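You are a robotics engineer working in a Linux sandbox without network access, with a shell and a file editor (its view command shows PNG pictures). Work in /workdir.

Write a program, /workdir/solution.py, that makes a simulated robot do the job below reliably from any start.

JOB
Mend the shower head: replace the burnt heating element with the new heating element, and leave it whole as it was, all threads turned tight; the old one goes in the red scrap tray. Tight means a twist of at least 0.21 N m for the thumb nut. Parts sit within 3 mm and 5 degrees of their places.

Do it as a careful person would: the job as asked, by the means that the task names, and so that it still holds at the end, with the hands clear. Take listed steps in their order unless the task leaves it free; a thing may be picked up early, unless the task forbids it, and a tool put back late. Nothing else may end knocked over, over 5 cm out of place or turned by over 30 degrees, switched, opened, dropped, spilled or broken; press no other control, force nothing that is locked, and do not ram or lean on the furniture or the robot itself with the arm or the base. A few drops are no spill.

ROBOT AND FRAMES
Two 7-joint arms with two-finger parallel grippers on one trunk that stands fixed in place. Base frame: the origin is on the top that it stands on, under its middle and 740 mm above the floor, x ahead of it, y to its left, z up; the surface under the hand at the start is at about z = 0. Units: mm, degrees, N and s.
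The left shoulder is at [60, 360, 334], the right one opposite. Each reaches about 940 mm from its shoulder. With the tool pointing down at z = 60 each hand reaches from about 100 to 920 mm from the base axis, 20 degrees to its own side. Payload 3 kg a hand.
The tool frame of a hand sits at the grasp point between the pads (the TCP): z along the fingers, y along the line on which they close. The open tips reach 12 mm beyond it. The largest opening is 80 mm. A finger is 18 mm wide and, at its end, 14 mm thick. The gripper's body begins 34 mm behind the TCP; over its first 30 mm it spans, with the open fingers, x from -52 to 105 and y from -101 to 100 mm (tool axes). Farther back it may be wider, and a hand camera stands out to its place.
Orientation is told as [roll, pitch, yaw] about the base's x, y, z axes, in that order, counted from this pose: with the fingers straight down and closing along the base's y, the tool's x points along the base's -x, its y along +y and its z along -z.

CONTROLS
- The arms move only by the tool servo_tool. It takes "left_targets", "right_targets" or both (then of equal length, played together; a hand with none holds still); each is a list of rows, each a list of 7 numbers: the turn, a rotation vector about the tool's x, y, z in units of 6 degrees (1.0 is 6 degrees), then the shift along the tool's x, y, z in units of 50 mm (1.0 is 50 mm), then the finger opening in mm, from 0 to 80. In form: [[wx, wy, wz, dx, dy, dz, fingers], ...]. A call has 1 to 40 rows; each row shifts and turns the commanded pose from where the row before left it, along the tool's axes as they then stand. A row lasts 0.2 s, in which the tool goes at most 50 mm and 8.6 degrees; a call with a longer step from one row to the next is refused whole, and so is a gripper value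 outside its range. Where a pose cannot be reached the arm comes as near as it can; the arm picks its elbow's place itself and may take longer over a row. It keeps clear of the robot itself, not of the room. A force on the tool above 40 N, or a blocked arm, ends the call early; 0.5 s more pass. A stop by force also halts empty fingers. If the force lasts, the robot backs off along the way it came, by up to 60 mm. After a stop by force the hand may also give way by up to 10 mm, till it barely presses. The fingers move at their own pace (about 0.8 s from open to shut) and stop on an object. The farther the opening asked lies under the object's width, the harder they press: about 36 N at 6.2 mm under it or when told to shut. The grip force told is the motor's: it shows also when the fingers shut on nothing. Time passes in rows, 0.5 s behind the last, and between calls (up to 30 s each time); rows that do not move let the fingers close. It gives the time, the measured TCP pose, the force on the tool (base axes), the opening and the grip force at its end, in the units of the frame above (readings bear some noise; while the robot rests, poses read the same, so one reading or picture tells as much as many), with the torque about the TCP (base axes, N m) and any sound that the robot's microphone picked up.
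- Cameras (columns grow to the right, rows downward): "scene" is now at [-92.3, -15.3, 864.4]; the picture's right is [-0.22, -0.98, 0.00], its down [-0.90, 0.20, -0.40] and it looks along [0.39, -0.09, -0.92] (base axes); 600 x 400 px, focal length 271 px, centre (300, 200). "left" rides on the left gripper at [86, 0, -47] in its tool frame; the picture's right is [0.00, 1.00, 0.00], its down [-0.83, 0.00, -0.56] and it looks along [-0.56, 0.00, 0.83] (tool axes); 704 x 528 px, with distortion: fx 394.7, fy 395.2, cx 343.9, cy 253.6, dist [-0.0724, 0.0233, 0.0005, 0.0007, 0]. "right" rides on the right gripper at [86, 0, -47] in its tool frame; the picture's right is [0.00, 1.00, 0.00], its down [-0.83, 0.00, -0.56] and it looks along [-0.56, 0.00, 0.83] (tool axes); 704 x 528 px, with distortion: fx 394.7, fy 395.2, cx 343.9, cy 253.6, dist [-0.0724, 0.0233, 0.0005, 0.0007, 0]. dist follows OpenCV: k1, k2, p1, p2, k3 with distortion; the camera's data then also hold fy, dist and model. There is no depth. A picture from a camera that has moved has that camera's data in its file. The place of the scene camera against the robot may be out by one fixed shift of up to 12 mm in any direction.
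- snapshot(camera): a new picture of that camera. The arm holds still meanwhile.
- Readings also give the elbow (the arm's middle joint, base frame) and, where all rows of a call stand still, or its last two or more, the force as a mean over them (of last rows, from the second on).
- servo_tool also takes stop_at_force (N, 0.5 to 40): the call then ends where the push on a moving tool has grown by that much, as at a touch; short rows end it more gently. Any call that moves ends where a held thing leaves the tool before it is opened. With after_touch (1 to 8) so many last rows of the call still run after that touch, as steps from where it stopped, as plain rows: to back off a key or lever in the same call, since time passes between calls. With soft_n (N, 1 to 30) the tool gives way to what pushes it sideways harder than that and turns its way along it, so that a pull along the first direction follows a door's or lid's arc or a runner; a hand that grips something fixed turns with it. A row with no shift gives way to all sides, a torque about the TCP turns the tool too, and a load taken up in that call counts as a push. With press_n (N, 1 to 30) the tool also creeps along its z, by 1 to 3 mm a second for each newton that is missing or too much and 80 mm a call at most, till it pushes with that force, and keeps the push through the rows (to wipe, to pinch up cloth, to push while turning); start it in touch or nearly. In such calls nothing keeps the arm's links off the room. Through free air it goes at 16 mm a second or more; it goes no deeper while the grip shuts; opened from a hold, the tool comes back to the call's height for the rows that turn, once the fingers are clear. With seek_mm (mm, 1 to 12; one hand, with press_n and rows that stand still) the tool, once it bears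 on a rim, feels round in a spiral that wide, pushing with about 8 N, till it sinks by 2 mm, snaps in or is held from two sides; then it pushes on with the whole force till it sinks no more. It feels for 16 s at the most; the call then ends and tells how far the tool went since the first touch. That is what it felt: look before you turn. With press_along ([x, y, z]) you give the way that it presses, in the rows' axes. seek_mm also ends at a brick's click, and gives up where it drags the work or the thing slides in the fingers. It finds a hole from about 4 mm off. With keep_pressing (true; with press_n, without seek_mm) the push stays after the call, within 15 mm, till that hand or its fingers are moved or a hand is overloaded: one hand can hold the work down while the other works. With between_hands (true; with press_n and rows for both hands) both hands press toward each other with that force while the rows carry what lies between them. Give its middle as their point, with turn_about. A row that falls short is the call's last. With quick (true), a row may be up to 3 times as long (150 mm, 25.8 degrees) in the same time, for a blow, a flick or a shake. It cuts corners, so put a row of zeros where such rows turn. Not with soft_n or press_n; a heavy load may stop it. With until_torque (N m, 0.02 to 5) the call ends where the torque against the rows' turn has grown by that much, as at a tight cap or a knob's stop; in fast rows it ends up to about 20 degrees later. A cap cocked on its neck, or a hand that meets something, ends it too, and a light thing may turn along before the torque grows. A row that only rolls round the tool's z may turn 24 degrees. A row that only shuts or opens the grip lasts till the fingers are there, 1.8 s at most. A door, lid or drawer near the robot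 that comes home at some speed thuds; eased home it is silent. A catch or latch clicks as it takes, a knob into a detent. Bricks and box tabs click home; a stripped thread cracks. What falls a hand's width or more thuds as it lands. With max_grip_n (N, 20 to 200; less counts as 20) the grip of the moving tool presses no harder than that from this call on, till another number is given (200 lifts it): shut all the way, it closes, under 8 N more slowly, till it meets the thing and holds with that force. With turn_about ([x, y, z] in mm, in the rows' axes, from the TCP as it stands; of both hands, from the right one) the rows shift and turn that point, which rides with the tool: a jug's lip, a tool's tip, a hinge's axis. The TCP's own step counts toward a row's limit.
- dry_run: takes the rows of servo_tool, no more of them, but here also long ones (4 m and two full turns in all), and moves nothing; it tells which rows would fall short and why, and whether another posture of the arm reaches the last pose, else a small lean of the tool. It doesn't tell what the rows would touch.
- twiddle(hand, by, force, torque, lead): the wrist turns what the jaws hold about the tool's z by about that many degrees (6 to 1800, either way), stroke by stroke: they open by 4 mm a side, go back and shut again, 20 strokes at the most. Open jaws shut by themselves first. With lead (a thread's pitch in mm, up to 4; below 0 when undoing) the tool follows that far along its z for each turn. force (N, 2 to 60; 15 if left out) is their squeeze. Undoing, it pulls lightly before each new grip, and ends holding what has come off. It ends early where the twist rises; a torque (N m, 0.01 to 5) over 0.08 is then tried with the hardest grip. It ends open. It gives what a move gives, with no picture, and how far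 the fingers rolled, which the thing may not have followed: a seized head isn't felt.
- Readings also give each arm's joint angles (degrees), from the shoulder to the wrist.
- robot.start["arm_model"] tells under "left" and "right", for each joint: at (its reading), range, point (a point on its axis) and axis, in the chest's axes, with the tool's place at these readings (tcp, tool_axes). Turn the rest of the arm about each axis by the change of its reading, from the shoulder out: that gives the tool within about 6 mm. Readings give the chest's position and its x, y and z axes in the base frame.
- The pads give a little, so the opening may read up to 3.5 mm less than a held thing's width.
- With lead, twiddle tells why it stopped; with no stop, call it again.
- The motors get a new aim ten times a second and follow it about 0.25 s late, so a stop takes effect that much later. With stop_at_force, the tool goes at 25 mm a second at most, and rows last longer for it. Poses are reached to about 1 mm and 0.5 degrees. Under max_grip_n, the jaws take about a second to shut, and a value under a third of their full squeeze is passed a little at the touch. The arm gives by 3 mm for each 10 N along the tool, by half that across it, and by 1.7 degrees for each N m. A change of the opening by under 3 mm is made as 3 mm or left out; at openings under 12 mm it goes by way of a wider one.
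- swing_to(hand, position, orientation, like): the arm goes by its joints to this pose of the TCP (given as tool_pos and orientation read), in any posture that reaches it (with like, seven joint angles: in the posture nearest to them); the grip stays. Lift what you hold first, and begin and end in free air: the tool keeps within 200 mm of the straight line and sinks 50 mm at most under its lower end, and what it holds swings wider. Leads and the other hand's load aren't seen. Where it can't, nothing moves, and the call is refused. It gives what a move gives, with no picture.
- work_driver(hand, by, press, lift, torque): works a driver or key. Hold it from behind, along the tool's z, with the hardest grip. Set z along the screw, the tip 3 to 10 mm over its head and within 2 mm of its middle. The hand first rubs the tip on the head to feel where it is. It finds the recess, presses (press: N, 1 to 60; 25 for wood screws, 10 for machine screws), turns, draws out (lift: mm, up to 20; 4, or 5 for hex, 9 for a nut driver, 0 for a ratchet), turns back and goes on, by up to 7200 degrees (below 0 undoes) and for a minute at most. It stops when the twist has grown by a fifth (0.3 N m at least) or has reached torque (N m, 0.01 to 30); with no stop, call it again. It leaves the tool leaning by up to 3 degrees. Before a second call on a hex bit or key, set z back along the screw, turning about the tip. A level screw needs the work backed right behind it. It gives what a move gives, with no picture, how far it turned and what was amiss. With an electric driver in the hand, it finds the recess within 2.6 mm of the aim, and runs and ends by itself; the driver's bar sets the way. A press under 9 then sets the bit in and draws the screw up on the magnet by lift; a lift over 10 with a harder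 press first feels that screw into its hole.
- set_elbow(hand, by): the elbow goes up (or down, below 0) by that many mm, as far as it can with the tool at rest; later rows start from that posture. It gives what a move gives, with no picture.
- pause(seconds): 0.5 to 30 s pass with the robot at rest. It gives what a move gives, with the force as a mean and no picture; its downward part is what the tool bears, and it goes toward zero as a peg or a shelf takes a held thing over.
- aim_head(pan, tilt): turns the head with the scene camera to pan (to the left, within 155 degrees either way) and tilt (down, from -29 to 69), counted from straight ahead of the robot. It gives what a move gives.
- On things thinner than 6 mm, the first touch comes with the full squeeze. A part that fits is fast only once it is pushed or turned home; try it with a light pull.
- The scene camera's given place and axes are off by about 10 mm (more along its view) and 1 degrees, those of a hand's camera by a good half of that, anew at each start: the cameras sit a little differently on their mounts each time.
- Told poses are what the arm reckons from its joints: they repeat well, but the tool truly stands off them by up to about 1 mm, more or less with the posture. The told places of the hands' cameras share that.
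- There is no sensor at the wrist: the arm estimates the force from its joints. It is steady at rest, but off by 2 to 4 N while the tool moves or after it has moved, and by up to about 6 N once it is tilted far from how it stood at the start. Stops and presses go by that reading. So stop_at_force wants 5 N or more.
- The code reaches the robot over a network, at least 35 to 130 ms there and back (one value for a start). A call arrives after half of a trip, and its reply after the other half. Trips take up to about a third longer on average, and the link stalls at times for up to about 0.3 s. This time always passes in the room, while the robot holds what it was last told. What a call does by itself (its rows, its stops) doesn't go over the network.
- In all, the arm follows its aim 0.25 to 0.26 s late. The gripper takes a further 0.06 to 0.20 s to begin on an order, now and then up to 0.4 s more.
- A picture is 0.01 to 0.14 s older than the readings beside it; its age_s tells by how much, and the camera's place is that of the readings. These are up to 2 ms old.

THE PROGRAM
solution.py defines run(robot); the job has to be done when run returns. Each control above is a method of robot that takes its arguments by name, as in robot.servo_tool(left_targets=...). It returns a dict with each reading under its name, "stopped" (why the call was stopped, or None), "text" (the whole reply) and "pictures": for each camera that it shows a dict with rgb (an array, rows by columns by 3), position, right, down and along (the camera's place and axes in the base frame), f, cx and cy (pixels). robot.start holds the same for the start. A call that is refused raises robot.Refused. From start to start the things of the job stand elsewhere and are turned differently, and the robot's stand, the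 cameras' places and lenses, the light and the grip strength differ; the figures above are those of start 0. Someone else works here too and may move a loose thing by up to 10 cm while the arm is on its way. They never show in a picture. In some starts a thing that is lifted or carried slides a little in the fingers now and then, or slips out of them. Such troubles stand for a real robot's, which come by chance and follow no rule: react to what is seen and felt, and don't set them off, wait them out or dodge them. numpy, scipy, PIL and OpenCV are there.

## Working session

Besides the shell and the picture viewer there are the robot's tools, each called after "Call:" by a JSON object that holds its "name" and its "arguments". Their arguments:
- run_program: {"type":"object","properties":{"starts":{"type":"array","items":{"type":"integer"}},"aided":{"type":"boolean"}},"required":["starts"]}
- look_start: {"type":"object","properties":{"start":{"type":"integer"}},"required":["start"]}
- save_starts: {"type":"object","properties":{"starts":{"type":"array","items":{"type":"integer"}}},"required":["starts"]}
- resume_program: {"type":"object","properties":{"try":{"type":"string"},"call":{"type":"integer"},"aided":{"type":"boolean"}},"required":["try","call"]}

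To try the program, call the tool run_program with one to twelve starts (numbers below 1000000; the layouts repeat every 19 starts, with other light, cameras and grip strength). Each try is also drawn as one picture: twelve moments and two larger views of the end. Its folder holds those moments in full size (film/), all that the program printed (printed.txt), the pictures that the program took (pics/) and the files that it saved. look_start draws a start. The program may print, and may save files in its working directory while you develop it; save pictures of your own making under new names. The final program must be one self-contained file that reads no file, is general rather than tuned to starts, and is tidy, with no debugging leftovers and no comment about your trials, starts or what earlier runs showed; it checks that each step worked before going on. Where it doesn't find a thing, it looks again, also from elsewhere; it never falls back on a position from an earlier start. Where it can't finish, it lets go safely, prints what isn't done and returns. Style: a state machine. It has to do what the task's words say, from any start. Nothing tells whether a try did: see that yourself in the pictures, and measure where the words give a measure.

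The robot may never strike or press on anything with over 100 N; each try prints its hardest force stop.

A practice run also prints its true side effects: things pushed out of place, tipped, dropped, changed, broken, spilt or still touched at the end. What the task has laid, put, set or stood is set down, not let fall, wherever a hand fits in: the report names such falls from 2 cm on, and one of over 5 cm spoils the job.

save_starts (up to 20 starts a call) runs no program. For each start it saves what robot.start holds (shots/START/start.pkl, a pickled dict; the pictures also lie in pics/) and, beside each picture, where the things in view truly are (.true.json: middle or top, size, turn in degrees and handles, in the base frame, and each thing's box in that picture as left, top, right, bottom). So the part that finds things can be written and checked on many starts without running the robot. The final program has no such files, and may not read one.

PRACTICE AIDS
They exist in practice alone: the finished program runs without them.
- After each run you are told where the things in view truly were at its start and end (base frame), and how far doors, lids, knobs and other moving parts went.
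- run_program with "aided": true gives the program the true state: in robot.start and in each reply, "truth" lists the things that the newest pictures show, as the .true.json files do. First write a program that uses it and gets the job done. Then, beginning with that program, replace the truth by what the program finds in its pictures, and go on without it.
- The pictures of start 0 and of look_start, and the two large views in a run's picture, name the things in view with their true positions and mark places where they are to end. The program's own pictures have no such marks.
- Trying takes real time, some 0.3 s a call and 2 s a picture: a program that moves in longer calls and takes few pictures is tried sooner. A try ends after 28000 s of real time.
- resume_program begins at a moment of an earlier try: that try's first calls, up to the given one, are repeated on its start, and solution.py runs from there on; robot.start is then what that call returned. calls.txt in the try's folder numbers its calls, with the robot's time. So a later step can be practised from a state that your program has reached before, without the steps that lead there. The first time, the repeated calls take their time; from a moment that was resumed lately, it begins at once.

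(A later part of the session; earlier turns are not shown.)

```bash
cd /workdir; cat src/c_room.py src/d_arm.py
```

```text
# --------------------------------------------------------------------------- room for the hand

def box_points(*spans):
    """Points on the faces of a box with these spans along x, y and z."""
    ticks = [np.linspace(low, high, math.ceil((high - low) / 15) + 1) for low, high in spans]
    points = np.stack(np.meshgrid(*ticks), -1).reshape(-1, 3)
    return points[np.any((points == np.min(spans, axis=1)) | (points == np.max(spans, axis=1)), axis=1)]


WRIST = np.array([0.0, 0.0, -207.0])   # where the last two joints meet, in the tool's frame
GRIPPER = np.vstack([box_points((-21, 21), (-101, 101), (-126, -34)),   # body
                     box_points((-31, 31), (-50, 50), (-126, -85)),     # its thicker middle
                     box_points((-52, -30), (-20, 20), (-85, -45)),     # box on its back
                     box_points((70, 105), (-22, 22), (-80, -38)),      # camera
                     *(55 * circle(12) - depth * UP for depth in (130, 160, 190, 220, 250, 275))])
BULGE = np.vstack([90 * circle(16) - 15 * UP, 65 * circle(12) - 40 * UP, 35 * circle(8) - 62 * UP])   # round a joint


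def least_height(tilt):
    """The height of the grasp point at which the tips of tilted fingers just clear a surface."""
    return 12 * math.cos(math.radians(tilt)) + 9 * abs(math.sin(math.radians(tilt))) + 0.6


def hand_points(at, axes, opening, shoulder):
    """Points on the hand, the wrist and the low end of the forearm, for arrays of tool places and axes."""
    finger = np.vstack([box_points((-9, 9), (opening / 2, opening / 2 + 14), (-8, 12)),
                        box_points((-9, 9), (opening / 2 + 8, opening / 2 + 26), (-34, -20))])
    rigid = at[:, None] + np.vstack([GRIPPER, finger, finger * [1, -1, 1]]) @ axes.transpose(0, 2, 1)
    wrist, along = at + axes @ WRIST, axes[:, :, 2]
    forearm = (0.8 * shoulder + 0.2 * wrist) * [1, 1, 0] + 640 * UP - wrist
    joint = wrist + 88 * unit(forearm - along * np.sum(forearm * along, axis=1, keepdims=True))
    housing = joint + 60 * np.sign(shoulder[1]) * unit(np.cross(forearm, along))   # it stands out on the inner side
    bulges = [housing, *(joint + up * unit(forearm) for up in (0, 50, 100))]
    return np.concatenate([rigid, *(middle[:, None] + BULGE for middle in bulges)], axis=1)


def widened(heights, beside, above):
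    """A height map with a margin beside and above all that stands on the bench."""
    return cv2.dilate(heights + np.float32(above) * (heights > 0), disc(beside / Bench.CELL))


class Bench:
    """How high the fixed things stand on the bench, on a grid, and where its mat lies bare."""
    CELL = 4.0
    GRID = level_grid(np.array([320.0, 0, 0]), 480, 800, CELL)

    def __init__(self, view, head, loose, shoulders):
        """From a scene picture; `loose` lists (place, radius) of the things that will be tracked apart."""
        bare = view.shows(['mat'], self.GRID) > 0.5
        for at, radius in loose:
            bare |= self.distance(at) < radius + 25
        bare = cv2.morphologyEx(bare.astype(np.uint8), cv2.MORPH_CLOSE, disc(1))
        _, patch, sizes, _ = cv2.connectedComponentsWithStats(cv2.morphologyEx(bare, cv2.MORPH_OPEN, disc(2)))
        bare = (patch > 0) & (sizes[patch, 4] > 1500)
        # The furniture begins where the mat ends; gaps between its legs and the head's outline do not count.
        ahead = self.GRID[..., 0]
        front = np.maximum(np.max(ahead * bare, axis=0), head[0] + 110).astype(np.float32)[None]
        front = cv2.morphologyEx(front, cv2.MORPH_OPEN, np.ones((1, 41), np.uint8))
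        depth = ahead - cv2.morphologyEx(front, cv2.MORPH_CLOSE, np.ones((1, 15), np.uint8)) + 8
        # The shelves rise at once; the pale leaflet leans back.
        pale = np.sum(view.shows(['pale'], self.GRID) * (np.abs(depth - 40) < 20), axis=0, keepdims=True) > 4
        leaflet = cv2.erode(cv2.morphologyEx(pale.astype(np.uint8), cv2.MORPH_CLOSE, disc(2)), disc(15))
        rise = np.minimum(np.where(leaflet, 1.45 * depth, 120 + 1.1 * depth), 275)
        pipe = ~bare & (self.distance(head) < PIPE_REACH) & (ahead > head[0] + BOWL_RADIUS)
        self.furniture = np.where(depth > 0, rise, PIPE_TOP * pipe).astype(np.float32)
        # The arms keep clear of the robot's mast and of each other's feet by themselves; it is only tight there.
        self.robot = np.float32(900) * (self.distance(np.zeros(3)) < 90)
        for shoulder in shoulders:
            self.robot[self.distance(shoulder) < 125] = 400
        free = bare & (self.furniture + self.robot == 0)
        self.elbow_room = self.CELL * cv2.distanceTransform(free.astype(np.uint8), cv2.DIST_L2, 5)
        self.open = (cv2.dilate(free.astype(np.uint8), disc(8)) > 0) & (self.furniture + self.robot == 0)

    def distance(self, point):
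        return np.hypot(self.GRID[..., 0] - point[0], self.GRID[..., 1] - point[1])

    def read(self, values, points):
        cells = np.round((points[..., :2] - self.GRID[0, 0, :2]) / self.CELL).astype(int)
        return values[np.clip(cells[..., 0], 0, values.shape[0] - 1), np.clip(cells[..., 1], 0, values.shape[1] - 1)]

    def is_open(self, point):
        """Whether a loose part can be there."""
        return self.read(self.open, point)

    def skyline(self, posts, tray, level, margin):
        """The least height for the hand, with three growing margins, among what stands higher than `level`:
        the furniture, the tray and posts given as (place, radius, top)."""
        heights = self.furniture
        for at, radius, top in posts:
            heights = np.maximum(heights, np.float32(top) * (self.distance(at) < radius + 1))
        if tray is not None:
            over = np.all(np.abs(tray.inverse()(self.GRID)[..., :2]) < np.array(TRAY_SIZE) / 2, axis=2)
            heights = np.maximum(heights, np.float32(TRAY_RIM) * over)
        heights = heights * (heights > level + 1)
        return widened(heights, margin, 0.7 * margin), widened(heights, 14, 7), widened(heights, 26, 12)

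    def crowding(self, skyline, points):
        """For each set of hand points: 0 with room to spare, more in a narrow place, infinite where it touches."""
        touches, *tight = (np.any(points[..., 2] < self.read(heights, points) + 0.5, axis=-1)
                           for heights in (*skyline, self.robot))
        return np.where(touches, np.inf, np.sum(tight, axis=0))

    def headroom(self, skyline, points):
        """How far these points must be raised to pass over everything."""
        return np.max(self.read(skyline[-1], points) - points[..., 2])


# --------------------------------------------------------------------------- the arms

FINGERS_DOWN = np.diag([-1.0, 1.0, -1.0])
TRAVEL = 225.0   # an empty hand crosses the bench at this height
REST_POSTURE = [0, -40, 0, 126, 0, 94, 0]   # joint angles with the elbow straight back
STROKE = 270.0   # degrees that the wrist rolls in one stroke on the nut


class Dropped(Exception):
    """The part has left the fingers."""


class Blocked(Exception):
    """A move could not be made."""


class OutOfReach(Blocked):
    """The arm came only near the pose."""


def tool_axes(angles):
    """The tool's axes for [roll, pitch, yaw], or for an array of them."""
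    return Rotation.from_euler('xyz', angles, degrees=True).as_matrix() @ FINGERS_DOWN


def wrapped(angle):
    return (angle + 180) % 360 - 180


def at_height(pose, height):
    return Pose(np.append(pose.at[:2], height), pose.axes)


class Arm:
    """One arm with its gripper and its camera."""

    def __init__(self, robot, side):
        self.robot, self.side = robot, side
        model = robot.start['arm_model'][side]
        self.shoulder = np.array(robot.start['chest position']) + model['point'][1]
        self.reply = robot.start
        self.aim = self.pose          # the commanded pose, from which rows count
        self.opening = 80.0
        self.holding = None           # the width of what is in the fingers
        self.snapped = False          # a snap has been heard since the fingers last shut
        self.mount = np.zeros(6)      # its camera's mounting error
        self.head = None              # the head's axis as this arm sees it
        self.resting = False

    def reads(self, name):
        return np.array(self.reply[f'{self.side}_{name}'], float)

    @property
    def pose(self):
        return Pose(self.reads('tool_pos'), tool_axes(self.reads('orientation')))

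    @property
    def gap(self):
        return float(self.reads('finger_gap'))

    def look(self):
        return View(self.robot.snapshot(camera=self.side)['pictures'][self.side], self.mount)

    def bearing(self, at):
        """The yaw of the line from the shoulder to a point."""
        return np.degrees(np.arctan2(at[..., 1] - self.shoulder[1], at[..., 0] - self.shoulder[0]))

    def stance(self, at, tilt=0.0, swivel=0.0):
        """The tool at a point, tilted with the fingers back toward the shoulder, and swivelled from there."""
        return Pose(np.array(at, float), tool_axes([0, tilt, self.bearing(at) + swivel]))

    def polar(self, pose):
        """A pose as distance and bearing from the shoulder, height, roll, tilt and swivel."""
        roll, tilt, yaw = Rotation.from_matrix(pose.axes @ FINGERS_DOWN).as_euler('xyz', degrees=True)
        bearing = self.bearing(pose.at)
        return np.array([math.dist(pose.at[:2], self.shoulder[:2]), bearing, pose.at[2], roll, tilt,
                         wrapped(yaw - bearing)])

    def between(self, start, end, shares):
        """Poses on the way between two; the way bends round the shoulder, which keeps it in reach."""
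        first = self.polar(start)
        way = first + np.outer(shares, self.polar(end) - first)
        distance, bearing, height, roll, tilt, swivel = way.T
        places = np.column_stack([self.shoulder[0] + distance * np.cos(np.radians(bearing)),
                                  self.shoulder[1] + distance * np.sin(np.radians(bearing)), height])
        return [Pose(*pose) for pose in zip(places, tool_axes(np.column_stack([roll, tilt, bearing + swivel])))]

    def rows(self, poses, start=None):
        steps = [before.inverse() @ after for before, after in zip([start or self.aim, *poses], poses)]
        return [[*map(float, rotation_vector(step.axes) / 6), *map(float, step.at / 50), self.opening]
                for step in steps]

    def route(self, stops, pace):
        """Poses through the stops, at most `pace` mm and 8 degrees apart, easing in and out of each."""
        poses = []
        for start, end in zip([self.aim, *stops], stops):
            fine = np.array(self.rows(self.between(start, end, np.linspace(0.1, 1, 10)), start))
            count = 10 * max(np.linalg.norm(fine[:, :3], axis=1).max() * 6 / 8,
                             np.linalg.norm(fine[:, 3:6], axis=1).max() * 50 / pace)
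            weights = np.array([0.3, 0.7, *[1.0] * max(0, math.ceil(count - 2)), 0.7, 0.3] if count > 0.3 else [1.0])
            poses += self.between(start, end, np.cumsum(weights) / weights.sum())
        return poses

    def can_reach(self, *stops):
        poses = []
        for start, end in zip([self.aim, *stops], stops):
            _, bearing, _, _, _, swivel = np.abs(self.polar(end) - self.polar(start))
            count = 2 + int(max(bearing / 12, swivel / 40))
            poses += self.between(start, end, np.arange(1, count + 1) / count)
        try:
            return 'every row is in reach' in self.robot.dry_run(**{f'{self.side}_targets': self.rows(poses)})['text']
        except self.robot.Refused:
            return False

    def send(self, rows, **options):
        """Play rows; True if they all ran. A stop that was not asked for is raised."""
        self.resting = False
        for first in range(0, len(rows), 40):
            batch = rows[first:first + 40]
            self.reply = self.robot.servo_tool(**{f'{self.side}_targets': batch}, **options)
            for row in np.array(batch, float):
                self.aim = self.aim @ Pose(50 * row[3:6], turn(6 * row[:3]))
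            self.snapped |= any('heard' in line and 'snap' in line for line in self.reply['text'].splitlines())
            short = 'out of reach' in self.reply['text']
            if self.reply['stopped'] or short or 'press_n' in options:
                self.aim = self.pose
            if self.holding and self.gap < 0.75 * self.holding:
                self.holding = None
                raise Dropped()
            if self.reply['stopped'] and not options:
                raise Blocked(self.reply['stopped'])
            if 'leant on' in self.reply['text'] and 'stop_at_force' in options:
                raise Blocked('the arm touches something')
            if short:
                raise OutOfReach('a pose is out of reach')
            if self.reply['stopped']:
                return False
        return True

    def slide(self, *stops, pace):
        """Move without feeling for a touch."""
        self.send(self.rows(self.route(stops, pace)))

    def go(self, *stops, pace=45.0):
        """Move to a pose in free air."""
        self.slide(*stops, pace=pace)
        # Rows count from the aim, so keep it true: a small drift is mostly friction, a large one is the aim's error.
        drift = self.aim.inverse() @ self.pose
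        share = 1 - 0.7 / max(1.0, np.linalg.norm(drift.at))
        self.aim = self.aim @ Pose(share * drift.at, turn(0.3 * rotation_vector(drift.axes)))

    def go_any(self, *ways):
        """Go through the first of these lists of stops that is in reach, if any is."""
        stops = next((stops for stops in ways if self.can_reach(*stops)), None)
        if stops:
            with suppress(OutOfReach):   # near enough will do
                self.go(*stops)
        return stops is not None

    def feel(self, goal, force=6.0, step=2.0):
        """Move in short steps till something is touched; returns how far short of the goal that was."""
        start, way = self.aim, goal.at - self.aim.at
        count = math.ceil(np.linalg.norm(way) / step + 1e-6)
        self.send(self.rows(self.between(start, goal, np.arange(1, count + 1) / count)), stop_at_force=force)
        if "on the row's line" in self.reply['text']:   # a touch leaves the aim on its way, as far as the tool got
            self.aim, = self.between(start, goal, [(self.pose.at - start.at) @ way / (way @ way)])
        return math.dist(self.aim.at, goal.at)

    def seek(self, width):
        """Press down and feel round for the hole."""
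        self.send([[0, 0, 0, 0, 0, 0, self.opening]] * 3, press_n=8, seek_mm=width,
                  press_along=[float(x) for x in -UP @ self.aim.axes])

    def roll(self, angle, sink=0.0, step=24.0, **options):
        """Roll about the tool's z while sinking along it; True if nothing ended the roll early."""
        count = math.ceil(abs(angle) / step)
        return self.send([[0, 0, angle / count / 6, 0, 0, sink / count / 50, self.opening]] * count, **options)

    def grip(self, width, force=200):
        """Shut the fingers on something of that width."""
        self.opening, self.snapped = 0.0, False
        self.send(self.rows([self.aim]), max_grip_n=force)
        if not -8 < self.gap - width < 2.5:
            raise Blocked(f'the fingers shut to {self.gap:.0f} mm')
        self.holding = self.gap

    def open(self, opening):
        self.holding, self.opening = None, float(opening)
        self.send(self.rows([self.aim]))

    def rest(self):
        """Up in front of its own shoulder, clear of the bench and of the other arm."""
        if self.resting:
            return
        aside = self.stance(self.shoulder * LEVEL + [320, 0, 540])
        if self.aim.at[2] < TRAVEL - 10:
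            above, swivel = at_height(self.aim, TRAVEL), self.polar(self.aim)[5]
            self.go_any([above], *([self.stance(above.at, tilt, swivel)] for tilt in (0, -25, 45)),
                        [at_height(self.aim, 150)])
        self.opening = 80.0
        self.go_any([aside], [at_height(self.aim, 400), aside], [at_height(self.aim, 300)])
        self.reply = self.robot.swing_to(hand=self.side, position=aside.at.tolist(), orientation=[0, 0, 0],
                                         like=REST_POSTURE)
        self.aim, self.resting = aside, True
```

```bash
cd /workdir; cat src/e_plan.py
```

```text
# --------------------------------------------------------------------------- what is where, and how to move it

TILTS = (0.0, 18.0, 32.0, SLANT, -15.0, -25.0)   # the hand's tilts on the bench, in the order of preference
RIGHTING = ((-25.0, 50.0), (50.0, -25.0))        # changes of tilt that tip a part on to its next face
MARGINS = (6.0, 0.0)                             # mm beside the hand; the second is the last resort
HANDY, AWKWARD = 100.0, 300.0                    # costs of a grasp, beyond its distance from the head


class Place(Enum):
    BENCH = auto()
    TRAY = auto()
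    ROD = auto()
    PERCH = auto()   # on top of another part


@dataclass
class Grip:
    """How the hand holds a part: its tilts at the grasp and the release, and whether it closes on the part's ends."""
    part: Part
    first: float
    last: float
    endwise: bool = False

    @property
    def width(self):
        return self.part.height if self.endwise else self.part.width

    @property
    def opening(self):
        return self.width + 17

    def point(self, pose):
        """Where the fingers take the part: high enough for their tips to clear what it rests on."""
        part = self.part
        above_axis = part.radius - 8 if self.endwise else 5
        point = pose(part.hold * UP) if stands(pose) else pose(part.middle) + above_axis * UP
        return point + max(0, part.bottom(pose) + least_height(self.first) - point[2]) * UP

    def yaws(self, pose):
        """The yaws for taking a leaning part, such that the change of tilt raises its top; None where any will do."""
        if not 45 < pose.lean < 170:
            return None
        heading = math.degrees(math.atan2(pose.axes[1, 2], pose.axes[0, 2])) + 90 * self.endwise
        if self.part.reversible or self.first == self.last:
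            return [heading, heading + 180]
        return [heading + 180 * (self.last > self.first)]


@dataclass
class Move:
    """One part's way from where it is to a goal. `grasp` and `release` are the tool's poses."""
    grip: Grip
    goal: Place
    arm: Arm
    grasp: Pose
    release: Pose
    in_hand: Pose   # the part's pose in the tool's frame
    cost: float

    @property
    def part(self):
        return self.grip.part

    @property
    def put(self):
        """The part's pose when it is let go."""
        return self.release @ self.in_hand


def stands(pose):
    return pose.lean < 45


def settled(part, pose, level):
    """The resting pose on that level into which the part tips from this pose."""
    top = pose.axes[:, 2] * (-1 if part.reversible and pose.lean > 90 else 1)
    lean = min(part.leans, key=lambda lean: abs(lean - math.degrees(math.acos(np.clip(top[2], -1, 1)))))
    return part.resting(pose(part.middle) * LEVEL + level * UP, lean, math.degrees(math.atan2(top[1], top[0])))


def alike(tool, other, apart):
    """Whether two tool poses put both ends of the gripper's body within that many mm of each other."""
    ends = [[0, -100, -80], [0, 100, -80]]
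    return np.linalg.norm(tool(ends) - other(ends), axis=1).max() < apart


def distinct(stances, apart, most):
    """The first few of these (cost, tool pose) that are not alike."""
    chosen = []
    for cost, tool in stances:
        if not any(alike(tool, other, apart) for _, other in chosen):
            chosen.append((cost, tool))
        if len(chosen) == most:
            break
    return chosen


class World:
    """The things of the job, as last seen."""

    def __init__(self, arms, bench, head, tray):
        self.arms, self.bench, self.head, self.tray = arms, bench, head, tray
        self.mended = (ELEMENT, CORE, FILTER, SPRAY, NUT, CAP)   # what belongs on the rod, from the bottom up
        self.stack = (BURNT, *self.mended[1:])                   # what is seated on it
        self.loose = {}                                          # the poses of the other parts
        self.trail = {}                                          # where each part was last seen or held
        self.nut_top = UP                                        # no picture shows which way up the nut is
        self.ring_askew = False                                  # if so, it has to be fitted on its own
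        self.margin = MARGINS[0]

    def note(self, seen):
        """Take in the sighting of a loose part."""
        if seen.part is CORE and self.ring_askew:
            seen = replace(seen, part=RING, pose=seen.pose @ ON_CHAMBER)
        if seen.part in (CHAMBER, RING) and CORE in self.mended:
            self.mended = (ELEMENT, CHAMBER, RING, *self.mended[2:])
            self.loose[CHAMBER] = upright(*seen.pose.at[:2])
        overturned = seen.part is NUT and seen.pose.axes[:, 2] @ self.nut_top < -0.3
        self.loose[seen.part] = NUT.overturned(seen.pose) if overturned else seen.pose
        self.trail[seen.part] = seen.pose(seen.part.middle)

    def forget(self, part):
        self.stack = tuple(other for other in self.stack if other is not part)
        self.loose.pop(part, None)

    def missing(self):
        return [part for part in (BURNT, *self.mended) if part not in self.stack and part not in self.loose]

    def pose_of(self, part):
        return upright(*self.head[:2], part.seat) if part in self.stack else self.loose[part]

    def on_rod(self, at):
        return math.dist(at[:2], self.head[:2]) < 12

    def place_of(self, at):
        """The place of something that rests on that point."""
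        if self.on_rod(at):
            return Place.ROD
        if at[2] > TRAY_RIM:
            return Place.PERCH
        inside = np.all(np.abs(self.tray.inverse()(at)[:2]) < np.array(TRAY_SIZE) / 2)
        return Place.TRAY if inside else Place.BENCH

    def find(self, view, part, head, around, reach):
        """Sightings of the part near a point: on the bench, in the tray, on another part or on the rod."""
        levels = [(around * LEVEL, reach)]
        if part is RING:
            levels.append((around * LEVEL + CHAMBER.height * UP, reach))
        if math.dist(around[:2], head[:2]) < reach:
            yield from sightings_on_rod(view, part, head)
            levels += [(head + (SPRAY.seat + NOZZLE_LEVEL) * UP, SPRAY.radius)] * (SPRAY in self.stack)
        others = [(pose(other.middle), other.radius) for other, pose in self.loose.items() if other is not part]
        for middle, radius in levels:
            spots = [spot - part.middle for spot in colour_spots(view, part, middle + part.middle, radius)]
            for spot in [spot for spot in spots if self.can_lie_at(spot, others)][:3]:
                yield from sightings_at(view, part, spot + TRAY_FLOOR * UP * (self.place_of(spot) is Place.TRAY))

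    def find_any_form(self, view, part, head, around, reach):
        """As find; but a fall can part the chamber from its ring, or leave the ring askew on top of it."""
        yield from self.find(view, part, head, around, reach)
        if part is CORE:
            yield from self.find(view, CHAMBER, head, around, reach)
            for seen in self.find(view, RING, head, around, reach):
                if self.place_of(RING.foot(seen.pose)) is Place.PERCH:
                    yield seen.doubted(0.35)   # it shows as well where it sits true

    def can_lie_at(self, spot, others):
        if self.place_of(spot) is Place.PERCH:
            return math.dist(spot[:2], self.head[:2]) > NUT.radius + 5
        taken = any(math.dist(spot[:2], at[:2]) < radius for at, radius in [*others, (self.head, BOWL_RADIUS)])
        return self.bench.is_open(spot) and not taken

    def stripped(self):
        """A copy in which the taking apart is over."""
        later = copy(self)
        if BURNT in self.stack:
            later.stack = ()
        return later

    def next_to_fit(self):
        return next((part for part in self.mended if part not in self.stack), None)

    def tasks(self):
        """(part, goal) for what can be done next, the most pressing first. None is left when the job is done."""
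        def home(part):
            return Place.TRAY if part is BURNT else Place.BENCH

        places = {part: self.place_of(part.foot(pose)) for part, pose in self.loose.items()}
        stranded = [(part, home(part)) for part in places if places[part] in (Place.ROD, Place.PERCH)]
        if stranded:
            return stranded
        tasks = [(part, home(part)) for part, pose in self.loose.items()
                 if places[part] is not home(part) or not (stands(pose) or part is BURNT)]
        if BURNT in self.stack:
            if self.awkwardness(ELEMENT, self.loose[ELEMENT], self.stripped().skyline(ELEMENT)) > AWKWARD:
                tasks.append((ELEMENT, Place.BENCH))   # set it ready while there is still room
            return [*tasks, (self.stack[-1], home(self.stack[-1]))]
        part = self.next_to_fit()
        if part is None:
            return tasks
        if part not in dict(tasks):
            tasks.append((part, Place.ROD))
        near = sorted(self.loose, key=lambda other: math.dist(self.loose[other].at, self.loose[part].at))
        return tasks + [(other, Place.BENCH) for other in near[1:] if other is not BURNT
                        and math.dist(self.loose[other].at, self.loose[part].at) < other.radius + 130]

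    def posts(self, but):
        """The loose parts as (place, radius, top)."""
        return [(pose(part.middle), np.linalg.norm((pose(part.corners) - pose(part.middle)) * LEVEL, axis=1).max(),
                 pose(part.corners)[:, 2].max()) for part, pose in self.loose.items() if part is not but]

    def skyline(self, part, place=Place.BENCH):
        """What the hand must keep clear of while it has this part at that place."""
        posts = self.posts(but=part)
        if place is not Place.ROD:
            posts += [(self.head, BOWL_RADIUS, BOWL_RIM), (self.head, 8, ROD_TOP)]
            posts += [(self.head, radius, other.seat + height) for other in self.stack if other is not part
                      for radius, height in other.profile[2:]]
        level = part.bottom(self.loose[part]) if place is Place.PERCH else 0
        return self.bench.skyline(posts, None if place is Place.TRAY else self.tray, level, self.margin)

    def stances(self, arm, grip, skyline, points, tilt, yaws=None):
        """(cost, tool pose) for the tool at any of these points and yaws, the cheapest first."""
        if yaws is None:
            swivels = np.tile(np.arange(-135.0, 136, 15 if len(points) > 1 else 5), (len(points), 1))
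        else:
            swivels = wrapped(np.array(yaws) - arm.bearing(points)[:, None])
        at, swivels = np.repeat(points, swivels.shape[1], axis=0), swivels.ravel()
        axes = tool_axes(np.column_stack([0 * swivels, tilt + 0 * swivels, arm.bearing(at) + swivels]))
        stretch = np.linalg.norm((at + axes @ WRIST - arm.shoulder) * LEVEL, axis=1)
        cost = 0.6 * np.abs(swivels) + 3 * np.maximum(np.abs(stretch - 540) - 150, 0)
        cost += np.linalg.norm((at - self.head) * LEVEL, axis=1)
        cost += 4 * np.maximum(220 - np.linalg.norm(at * LEVEL, axis=1), 0)   # the mast hinders the arms
        within = (stretch > 230) & (stretch < 760) & (np.linalg.norm((at - arm.shoulder) * LEVEL, axis=1) > 170)
        order = [index for index in np.argsort(cost) if within[index] and abs(swivels[index]) < 150]
        stances = []
        for first in range(0, len(order), 200):
            some = order[first:first + 200]
            crowding = self.bench.crowding(skyline, hand_points(at[some], axes[some], grip.opening, arm.shoulder))
            stances += [(cost[i] + 150 * c, Pose(at[i], axes[i])) for i, c in zip(some, crowding) if c < np.inf]
            if np.sum(crowding == 0) > 60:
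                break
        return sorted(stances, key=lambda stance: stance[0])

    def grasps(self, arm, grip, skyline, pose):
        """Stances for taking the part at that pose."""
        return self.stances(arm, grip, skyline, grip.point(pose)[None], grip.first, grip.yaws(pose))

    def claim(self, part, feet, place=Place.BENCH):
        """Points that the part and the hand will take up at the best of these feet."""
        skyline, grip = self.skyline(part, place), Grip(part, part.tilt, part.tilt)
        ways = [(cost, arm, tool) for arm in self.arms
                for cost, tool in self.stances(arm, grip, skyline, feet + part.hold * UP, part.tilt)[:1]]
        if not ways:
            return np.empty((0, 3))
        _, arm, tool = min(ways, key=lambda way: way[0])
        hand = hand_points(tool.at[None], tool.axes[None], grip.opening, arm.shoulder)[0]
        return np.vstack([hand, tool.at * LEVEL, tool.at * LEVEL + (part.radius + 10) * circle(12)])

    def free_places(self, part, claimed):
        """Bare places on the mat where the part stands clear of all that is there now and of the claimed points."""
        feet = level_grid(BENCH_MIDDLE, 200, 720, 20).reshape(-1, 3)
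        feet = feet[self.bench.read(self.bench.elbow_room, feet) > part.radius + 22]
        others = [(self.head, 95), (self.tray.at, 60), *(post[:2] for post in self.posts(but=None)),
                  *((point, -10) for point in claimed[claimed[:, 2] < part.height + 15])]
        for at, radius in others:
            feet = feet[np.linalg.norm((feet - at) * LEVEL, axis=1) > radius + part.radius + 45]
        return feet

    def parking_places(self, part):
        """Free places for the part: first those that leave room for the parts that are to be moved after it,
        which are harder to place, and then all."""
        later, claimed = self.stripped(), [np.empty((0, 3))]
        waiting = later.next_to_fit()
        if waiting in self.loose and waiting is not part:
            claimed.append(later.claim(waiting, self.loose[waiting].at[None]))
        for other in self.stack if BURNT in self.stack else ():
            if other is BURNT and part is not BURNT:
                claimed.append(later.claim(BURNT, self.tray(TRAY_FLOOR * UP)[None], Place.TRAY))
            elif other is not part:
                claimed.append(later.claim(other, later.free_places(other, np.vstack(claimed))))
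            later.stack += (other,)
        counts = sorted({len(claimed), len(claimed[:2]), 1}, reverse=True)
        return [self.free_places(part, np.vstack(claimed[:count])) for count in counts]

    def feet_at(self, part, goal):
        if goal is Place.BENCH:
            return self.parking_places(part)
        return [(self.head + part.seat * UP if goal is Place.ROD else self.tray(TRAY_FLOOR * UP))[None]]

    def releases(self, arm, grip, skyline, feet, in_hand):
        """Stances that bring the held part to rest on any of these feet."""
        held = Pose(np.zeros(3), tool_axes([0, grip.last, 0])) @ in_hand
        height = max(-grip.part.bottom(held), least_height(grip.last))
        return self.stances(arm, grip, skyline, feet + height * UP, grip.last)

    def grips(self, part, pose, goal):
        """The grips that bring the part from that pose to its goal, or nearer to standing."""
        if not stands(pose) and goal is not Place.TRAY:
            return [Grip(part, *tilts) for tilts in RIGHTING]
        at_rod = goal is Place.ROD or self.on_rod(pose.at)
        return [Grip(part, tilt, tilt) for tilt in ([part.tilt] if at_rod else TILTS)]

    def ways(self, part, pose, goal, grips, most):
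        """Moves of the part from that pose to a goal with any of these grips, the best first."""
        here, there = self.skyline(part, self.place_of(part.foot(pose))), self.skyline(part, goal)
        for feet in self.feet_at(part, goal):
            for grip in grips:
                moves = []
                for arm in self.arms:
                    grasps = distinct(self.grasps(arm, grip, here, pose), 20, 25)
                    if grasps:
                        releases = self.releases(arm, grip, there, feet, grasps[0][1].inverse() @ pose)
                        moves += [Move(grip, goal, arm, grasp, release, grasp.inverse() @ pose, first + second)
                                  for second, release in distinct(releases, 45, most) for first, grasp in grasps]
                yield from sorted(moves, key=lambda move: move.cost)

    def moves(self, part, goal):
        """Ways to bring the part to its goal; then ways to a place from which the hand can get on with it."""
        pose = self.pose_of(part)
        if stands(pose):
            pose = upright(*(pose(part.hold * UP) - part.hold * UP))
        elif part.width < 1.9 * part.radius:
            return   # overturned, it is too wide for the fingers
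        if goal is not Place.BENCH or self.on_rod(pose.at):
            yield from self.ways(part, pose, goal, self.grips(part, pose, goal), 5)
        elif not stands(pose):
            yield from self.handy_ways(part, pose, self.grips(part, pose, goal))
        if not self.on_rod(pose.at):
            grips = [Grip(part, tilt, tilt, endwise) for endwise in {False, abs(pose.lean - 90) < 20} for tilt in TILTS]
            yield from self.handy_ways(part, pose, grips)

    def handy_ways(self, part, pose, grips):
        """Moves to a place on the bench from which the part can be taken again, the handy ones first."""
        skyline, second_best = self.skyline(part), []
        for move in self.ways(part, pose, Place.BENCH, grips, 20):
            cost = self.awkwardness(part, settled(part, move.put, 0), skyline)
            if move.grip.first != move.grip.last and math.dist(move.release(WRIST)[:2], self.head[:2]) < 230:
                cost += AWKWARD   # a change of tilt swings the elbow, so it needs room
            if cost < HANDY:
                yield move
            elif cost < np.inf:
                second_best.append((2 * cost + move.cost, move))
        yield from (move for _, move in sorted(second_best, key=lambda way: way[0]))

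    def awkwardness(self, part, pose, skyline):
        """How hard it is for a hand to get on with the part from that pose."""
        grips = self.grips(part, pose, Place.TRAY if part is BURNT else Place.ROD)
        costs = [cost for arm in self.arms for grip in grips for cost, _ in self.grasps(arm, grip, skyline, pose)]
        return min(costs, default=np.inf) - math.dist(pose.at[:2], self.head[:2])

    def escapes(self, move):
        """Ways to put down the part that is held on this move."""
        skyline = self.skyline(move.part)
        for feet in self.parking_places(move.part):
            for _, release in distinct(self.releases(move.arm, move.grip, skyline, feet, move.in_hand), 45, 10):
                yield replace(move, goal=Place.BENCH, release=release)

    def vantages(self, skyline, spot):
        """(arm, stops) that bring a hand's camera high over a spot or near it, the nearest first."""
        places = level_grid(spot * LEVEL + (TRAVEL + 25) * UP, 120, 120, 120).reshape(-1, 3)
        stances = [(math.dist(at[:2], spot[:2]) + abs(math.dist(at[:2], arm.shoulder[:2]) - 450) / 3, arm, at)
                   for arm in self.arms for at in places if math.dist(at[:2], arm.shoulder[:2]) > 250 and at[0] > 100]
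        for _, arm, at in sorted(stances, key=lambda stance: stance[0]):
            yield arm, self.crossing(arm, skyline, arm.aim, arm.stance(at, 30))

    def crossing(self, arm, skyline, start, end, load=np.empty((0, 3))):
        """The poses between which the hand crosses from above `start` to above `end`, with points that it carries."""
        height = min(start.at[2], end.at[2]) + 30 if len(load) else TRAVEL
        way = arm.between(at_height(start, height), at_height(end, height), np.linspace(0, 1, 30))
        at, axes = np.array([pose.at for pose in way]), np.array([pose.axes for pose in way])
        points = [hand_points(at, axes, 65, arm.shoulder), at[:, None] + load @ axes.transpose(0, 2, 1)]
        height += max(0, self.bench.headroom(skyline, np.concatenate(points, axis=1)))
        return [at_height(start, max(height, start.at[2])), at_height(end, max(height, end.at[2]))]

    def carrying(self, move, skyline, start):
        """The crossing of a move, from `start` on."""
        load = move.in_hand(np.vstack([move.part.corners, np.zeros(3)]))
        return self.crossing(move.arm, skyline, start, move.release, load)
```

```bash
cd /workdir; cat src/f_job.py
```

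```text
# --------------------------------------------------------------------------- the job

HOVER = 75.0               # the hand looks at a part from this far above its grasp
RING_PLAY = 2.3            # mm off the chamber's axis at which the ring still finds the rod
NUT_GRIP = 28.0            # N; the jaws slip round the nut before they can harm its thread
NUT_TWIST = TIGHT + 0.1    # N m, with a margin for the error of the reading
PATIENCE = 20              # moves and searches for one part, or setbacks in all, before the job is given up


class State(Enum):
    SURVEY = auto()
    CALIBRATE = auto()
    MAP = auto()
    LOOK_ROUND = auto()
    SEARCH = auto()
    CHOOSE = auto()
    APPROACH = auto()
    GRASP = auto()
    UNSCREW = auto()
    CARRY = auto()
    SET_DOWN = auto()
    CHECK_RING = auto()
    FIT = auto()
    SCREW = auto()
    PRESS = auto()
    LET_GO = auto()
    BACK_OFF = auto()
    FINISH = auto()
    GIVE_UP = auto()
    END = auto()


class Job:
    """The state machine. Each state is a method that returns the next state."""

    def __init__(self, robot):
        self.robot = robot
        self.arms = [Arm(robot, 'left'), Arm(robot, 'right')]
        self.scene_mount = np.zeros(6)
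        self.rough_head = None
        self.world = None
        self.move = None            # the move under way
        self.barred = []            # (arm, tool pose) at which an arm has been blocked
        self.efforts = Counter()    # moves and searches for each part
        self.troubles = []

    def run(self):
        state = State.SURVEY
        while state is not State.END:
            try:
                state = getattr(self, state.name.lower())()
            except Dropped:
                self.world.trail[self.move.part] = self.move.arm.pose.at
                state = self.setback('it slipped out of the fingers', State.BACK_OFF)
            except (Blocked, self.robot.Refused) as error:
                if self.move:
                    arm = self.move.arm
                    self.barred.append((arm, self.move.release if arm.holding else self.move.grasp))
                state = self.setback(error, State.BACK_OFF)

    def setback(self, what, then):
        self.troubles.append(f'{self.move.part.name}: {what}' if self.move else str(what))
        print(self.troubles[-1])
        return then if len(self.troubles) <= PATIENCE else State.GIVE_UP

    def rest(self):
        for arm in self.arms:
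            arm.rest()

    def overview(self):
        """A picture of the whole bench, with the arms out of the way."""
        self.rest()
        return View(self.robot.snapshot(camera='scene')['pictures']['scene'], self.scene_mount)

    def survey(self):
        """Find the shower head."""
        self.scene_mount = np.zeros(6)
        self.robot.aim_head(pan=(0, 20, -20)[len(self.troubles) % 3], tilt=65)
        self.rough_head = find_head(self.overview())
        if self.rough_head is None:
            return self.setback('the shower head is not to be seen', State.SURVEY)
        return State.CALIBRATE

    def calibrate(self):
        """Let each hand's camera measure the spray head from several sides."""
        for arm in self.arms:
            self.rest()
            arm.mount, arm.head, sightings = np.zeros(6), None, []
            guess = upright(*self.rough_head[:2], SPRAY.seat)
            for tilt, swivel in ((0, -125), (SLANT, -35), (SLANT, 35), (0, 125), (0, 60), (SLANT, 0), (0, -60)):
                stance = arm.stance(guess.at * LEVEL + (TRAVEL + 10) * UP, tilt, swivel)
                if len(sightings) < 4 and arm.can_reach(stance):
                    arm.go(stance)
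                    view = arm.look()
                    found = find_nozzles(view, guess, 15 if sightings else 39)
                    if found:
                        sightings.append((view, *found))
                        guess = upright(*found[0].at[:2], SPRAY.seat)
            if len(sightings) >= 2:
                arm.mount, arm.head = calibrate(sightings)
        if all(arm.head is None for arm in self.arms):
            return self.setback('the hands cannot make out the spray head', State.SURVEY)
        return State.MAP

    def map(self):
        """Find the tray, the new element and the free room on the bench."""
        arms = [arm for arm in self.arms if arm.head is not None]
        head = np.mean([arm.head for arm in arms], axis=0)
        view = self.overview()
        self.scene_mount[3:] = (head - self.rough_head) @ view.told.axes
        view.remount(self.scene_mount)
        tray = find_tray(view, BENCH_MIDDLE, 600)
        if tray is None:
            return self.setback('the scrap tray is not to be seen', State.SURVEY)
        element = find_standing(view, ELEMENT, 600)
        loose = [(tray.at, 70)] + ([(element.pose.at, ELEMENT.radius)] if element else [])
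        self.world = World(arms, Bench(view, head, loose, [arm.shoulder for arm in self.arms]), head, tray)
        if element:
            self.world.note(element)
        return State.CHOOSE

    def look_round(self):
        """See whether the tray and the loose parts are still where they were."""
        self.move = None
        view, world = self.overview(), self.world
        world.tray = find_tray(view, BENCH_MIDDLE, 600) or world.tray
        for part, pose in list(world.loose.items()):
            if is_bare(view, pose(part.middle), part.radius + 8):
                print(f'The {part.name} has been moved.')
                world.forget(part)
        return State.CHOOSE

    def search(self):
        """Look for a missing part with a hand's camera: where it last was, where the scene camera shows its
        colour, at the head, and then all over the bench."""
        world, part = self.world, self.world.missing()[0]
        self.efforts[part] += 1
        hints = [spot for spot in colour_spots(self.overview(), part, BENCH_MIDDLE + part.middle, 650)
                 if world.can_lie_at(spot, [post[:2] for post in world.posts(but=part)])]
        skyline = world.skyline(part)
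        sweep = level_grid(BENCH_MIDDLE, 120, 480, 240).reshape(-1, 3)
        sightings = []
        for spot in [world.trail.get(part, world.head), *hints[:2], world.head, *sweep]:
            arm = self.go_over(spot, skyline)
            if arm:
                sightings += world.find_any_form(arm.look(), part, arm.head, spot, 220)
            if best_of(sightings, SURE):
                break
        seen = best_of(sightings)
        if seen is None:
            return self.setback(f'the {part.name} is not to be found', State.GIVE_UP)
        world.note(seen)
        return State.CHOOSE

    def go_over(self, spot, skyline):
        """Bring a hand's camera over a spot; returns its arm, or None if neither gets there."""
        for arm, stops in self.world.vantages(skyline, spot):
            for other in self.arms:
                if other is not arm:
                    other.rest()
            if arm.go_any(stops):
                return arm
        return None

    def choose(self):
        """Pick the next part, and an arm and a way for it."""
        self.move = None
        self.rest()
        world = self.world
        if max(self.efforts.values(), default=0) > PATIENCE:
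            return self.setback(f'the {self.efforts.most_common(1)[0][0].name} does not go to its place', State.GIVE_UP)
        if world.missing():
            return State.SEARCH
        tasks = world.tasks()
        if not tasks:
            return State.FINISH
        for margin, (part, goal) in product(MARGINS, tasks):
            world.margin = margin
            self.move = self.first_in_reach(part, world.moves(part, goal))
            if self.move:
                self.efforts[part] += 1
                return State.APPROACH
        then = State.LOOK_ROUND if self.barred else State.GIVE_UP
        self.barred = []
        return self.setback(f'no hand can get at the {tasks[0][0].name}', then)

    def first_in_reach(self, part, moves):
        """The first of these moves that the arm can make from where it is, or None."""
        world, barred = self.world, list(self.barred)
        skyline = world.skyline(part)
        for move in moves:
            arm = move.arm
            ends = [move.release] if arm.holding else [move.grasp, move.release]
            if any(other is arm and alike(end, tool, 15) for other, tool in barred for end in ends):
                continue
            there = [] if arm.holding else [*world.crossing(arm, skyline, arm.aim, move.grasp), move.grasp]
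            onward = [*world.carrying(move, skyline, [arm.aim, *there][-1]), move.release]
            if arm.can_reach(*there, *onward, at_height(move.release, TRAVEL)):
                return move
            for end in ends:
                if not arm.can_reach(*world.crossing(arm, skyline, arm.aim, end), end):
                    barred.append((arm, end))
                    break
        return None

    def see(self, arm, part, expected):
        """A sighting of the part at or near the pose expected, or None."""
        view = arm.look()
        there = sighting(view, part, expected, 9, (3, 3, 0, 0, 0, 10))
        return best_of([there, *self.world.find(view, part, arm.head, expected.at, 110)])

    def approach(self):
        """Go above the part and see where exactly it is."""
        move, world = self.move, self.world
        arm, part = move.arm, move.part
        arm.opening = move.grip.opening
        expected = world.pose_of(part)
        if part in world.stack:
            move.grasp = move.grasp.shifted(arm.head - world.head)
        hover = move.grasp.shifted(HOVER * UP)
        arm.go(*world.crossing(arm, world.skyline(part), arm.aim, hover), hover)
        if part in world.stack:
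            return State.GRASP
        seen = self.see(arm, part, expected)
        if seen is None:
            world.forget(part)
            return self.setback('it is not where it was', State.LOOK_ROUND)
        world.note(seen)
        pose = world.loose[part]
        if part.reversible and pose.axes[:, 2] @ expected.axes[:, 2] < 0:
            pose = part.overturned(pose)
        swing = np.degrees(np.cross(expected.axes[:, 2], pose.axes[:, 2])) * UP
        grasp = Pose(move.grip.point(pose), turn(swing) @ move.grasp.axes)
        if not alike(grasp, move.grasp, 8 if stands(pose) else 15) or pose.axes[:, 2] @ expected.axes[:, 2] < 0.97:
            return State.CHOOSE
        move.grasp = grasp
        return State.GRASP

    def grasp(self):
        arm, part, grasp = self.move.arm, self.move.part, self.move.grasp
        self.world.forget(part)
        if arm.feel(grasp.shifted(10 * UP), force=10, step=4) > 3 or arm.feel(grasp, force=10) > 3:
            raise Blocked('the fingers met something on the way down')
        arm.grip(self.move.grip.width)
        return State.UNSCREW if part is NUT and self.world.on_rod(grasp.at) else State.CARRY

    def regrip_nut(self, arm, swivel, force):
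        """Open, roll the wrist back to that swivel and take the nut again."""
        arm.open(NUT.width + 12)
        arm.roll(arm.polar(arm.aim)[5] - swivel)
        height = np.clip(arm.aim.at[2] - NUT.hold, NUT.seat + 1.5, THREAD_START) + NUT.hold   # tips off the spray head
        arm.go(arm.stance(arm.head * LEVEL + height * UP, 0, swivel))
        arm.grip(NUT.width, force)
        arm.head = arm.head + 0.3 * (arm.pose.at - arm.head) * LEVEL   # the nut draws the jaws to the true axis

    def unscrew(self):
        """Undo the nut stroke by stroke, till a light pull lifts it."""
        arm = self.move.arm
        for _ in range(16):
            self.regrip_nut(arm, -STROKE / 2, 200)
            arm.roll(-STROKE, sink=-THREAD_PITCH * STROKE / 360)
            if arm.aim.at[2] - NUT.hold > THREAD_START - 1:
                held = arm.aim
                if arm.feel(held.shifted(6 * UP), force=9) < 1:
                    return State.CARRY
                arm.slide(held, pace=4)
        raise Blocked('it does not come off its thread')

    def carry(self):
        """Lift the part clear and bring it over its goal."""
        move, arm = self.move, self.move.arm
        if move.goal is Place.ROD:
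            move.release = move.release.shifted(arm.head - self.world.head)
        arm.slide(arm.aim.shifted(12 * UP), pace=4)
        start = Pose(arm.aim.at, move.grasp.axes) if move.part is NUT and self.world.on_rod(arm.aim.at) else arm.aim
        above, over = self.world.carrying(move, self.world.skyline(move.part), start)
        arm.go(Pose(above.at, arm.aim.axes), above, pace=25)
        arm.go(over, pace=35)
        if move.goal is not Place.ROD:
            return State.SET_DOWN
        return State.CHECK_RING if move.part is CORE else State.FIT

    def set_down(self):
        """Lower the part till it touches."""
        arm, release = self.move.arm, self.move.release
        if arm.feel(release.shifted(15 * UP), force=8, step=4) > 3:
            raise Blocked('something is in the way')
        arm.feel(release.shifted(-12 * UP))
        return State.LET_GO

    def check_ring(self):
        """See that the ring lies true on the chamber in the hand, as the rod would push it off otherwise."""
        arm = self.move.arm
        view, true = arm.look(), arm.pose @ self.move.in_hand @ ON_CHAMBER
        seen = best_of(sighting(view, RING, true.shifted(-slid * UP), 6, (3, 3, 3, 1, 1, 0)) for slid in (0, 5, 10))
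        if seen and math.dist(seen.pose.at[:2], true.at[:2]) < RING_PLAY:
            return State.FIT
        self.world.ring_askew = True
        return self.setback('the ring has shifted', State.BACK_OFF)

    def fit(self):
        """Thread the part on the rod and bring it down to its seat."""
        arm, part = self.move.arm, self.move.part
        seat = THREAD_START if part is NUT else part.seat
        home = self.move.release.shifted((seat - part.seat) * UP)
        clear = home.at[2] + ROD_TOP + 8 - seat
        arm.go(at_height(home, clear), pace=10)
        slack = 6.0
        for width in (4, 4, 4, 4, 7, 7):
            short = arm.feel(home.shifted(-8 * UP)) - 8
            if short < -4.5:
                if part is NUT:             # only upside down does it slide over the thread
                    self.move.in_hand = NUT.overturned(self.move.in_hand)
                elif self.world.stack:      # what should bear it is not there
                    self.world.forget(self.world.stack[-1])
                break
            if short < slack:
                return {NUT: State.SCREW, CAP: State.PRESS}.get(part, State.LET_GO)
            stuck = arm.pose.at[2]
            arm.seek(width)
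            if arm.pose.at[2] < stuck - 3:
                home, lift = home.shifted(0.7 * (arm.pose.at - home.at) * LEVEL), 2
            else:   # it is caught and needs a new run, or it has slid down in the fingers and is seated
                slack, lift = min(14, (ROD_TOP - seat) / 2), 20
            arm.slide(at_height(home, min(arm.pose.at[2] + lift, clear)), pace=4)
        arm.go(at_height(home, clear + 4), pace=10)
        raise Blocked('it does not take its place on the rod')

    def screw(self):
        """Run the nut down its thread, and tighten it."""
        arm, sink = self.move.arm, THREAD_PITCH * STROKE / 360
        for stroke in range(1, 17):
            self.regrip_nut(arm, STROKE / 2, NUT_GRIP)
            ran_on = arm.roll(STROKE, sink=sink, until_torque=0.35)
            if (not ran_on or stroke * sink > THREAD_START - NUT.seat) and self.tighten(arm):
                return State.LET_GO
        raise Blocked('it does not come tight')

    def tighten(self, arm):
        """Turn the nut in small steps. The twist reading is rough, so the nut counts as tight only if it also
        stands so fast that its lobes force the jaws apart."""
        self.regrip_nut(arm, 45, NUT_GRIP)
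        least_gap, most_twist = arm.gap, 0.0
        for _ in range(25):
            arm.roll(3)
            least_gap, most_twist = min(least_gap, arm.gap), max(most_twist, arm.reads('ft_torque')[2])
            if most_twist > NUT_TWIST and arm.gap > least_gap + 1.2:
                return True
        return False

    def press(self):
        """Press the cap, harder each time, till it snaps on."""
        arm = self.move.arm
        touch = arm.pose
        for force in (16, 24, 33):
            if not arm.snapped:
                arm.slide(touch.shifted(UP), pace=3)
                arm.feel(touch.shifted(-14 * UP), force=force, step=0.7)
        if not arm.snapped:
            raise Blocked('it does not snap on')
        return State.LET_GO

    def let_go(self):
        """Open, rise, and see that the part is where it was put."""
        move, world = self.move, self.world
        arm, part = move.arm, move.part
        arm.open(move.grip.opening)
        arm.go(arm.aim.shifted(HOVER * UP), pace=20)
        world.trail[part] = move.put.at
        level = {Place.ROD: part.seat, Place.TRAY: TRAY_FLOOR}.get(move.goal, 0)
        expected = settled(part, move.put, level)
        if part is NUT:
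            world.nut_top = expected.axes[:, 2]
        seen = self.see(arm, part, expected)
        if seen is None:
            return self.setback('it is not where it was put', State.LOOK_ROUND)
        if move.goal is Place.ROD and math.dist(seen.pose.at, move.put.at) < 4 and seen.pose.lean < 5:
            world.stack += (part,)
        else:
            world.note(seen)
        return State.LOOK_ROUND

    def back_off(self):
        """After a mishap: take what the hand holds to a free place, or else let go where it is."""
        if self.world is None:
            return State.SURVEY
        move = self.move
        if move and move.arm.holding:
            arm = move.arm
            threaded = self.world.on_rod(arm.pose.at) and (arm.pose @ move.in_hand).at[2] < ROD_TOP
            escape = None if threaded else self.first_in_reach(move.part, self.world.escapes(move))
            if escape:
                self.move = escape
                return State.CARRY
        self.release()
        return State.LOOK_ROUND

    def release(self):
        """Lower what a hand holds till it rests on something, and open."""
        if self.move:
            arm = self.move.arm
            if arm.holding:
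                arm.feel(at_height(arm.aim, 10))
            arm.open(self.move.grip.opening)

    def finish(self):
        print('The shower head is mended, and the burnt element lies in the scrap tray.')
        return State.END

    def give_up(self):
        for step in (self.release, self.rest):
            try:
                step()
            except (Dropped, Blocked, self.robot.Refused) as error:
                print(f'While letting go: {error}')
        print(f'Given up: {self.troubles[-1]}.')
        if self.world is None or BURNT in self.world.stack:
            print('Not done: the burnt element is still in the shower head.')
        if self.world:
            left_out = [part.name for part in self.world.mended if part not in self.world.stack]
            print('Not in the head:', ', '.join(left_out))
        return State.END


def run(robot):
    Job(robot).run()
```

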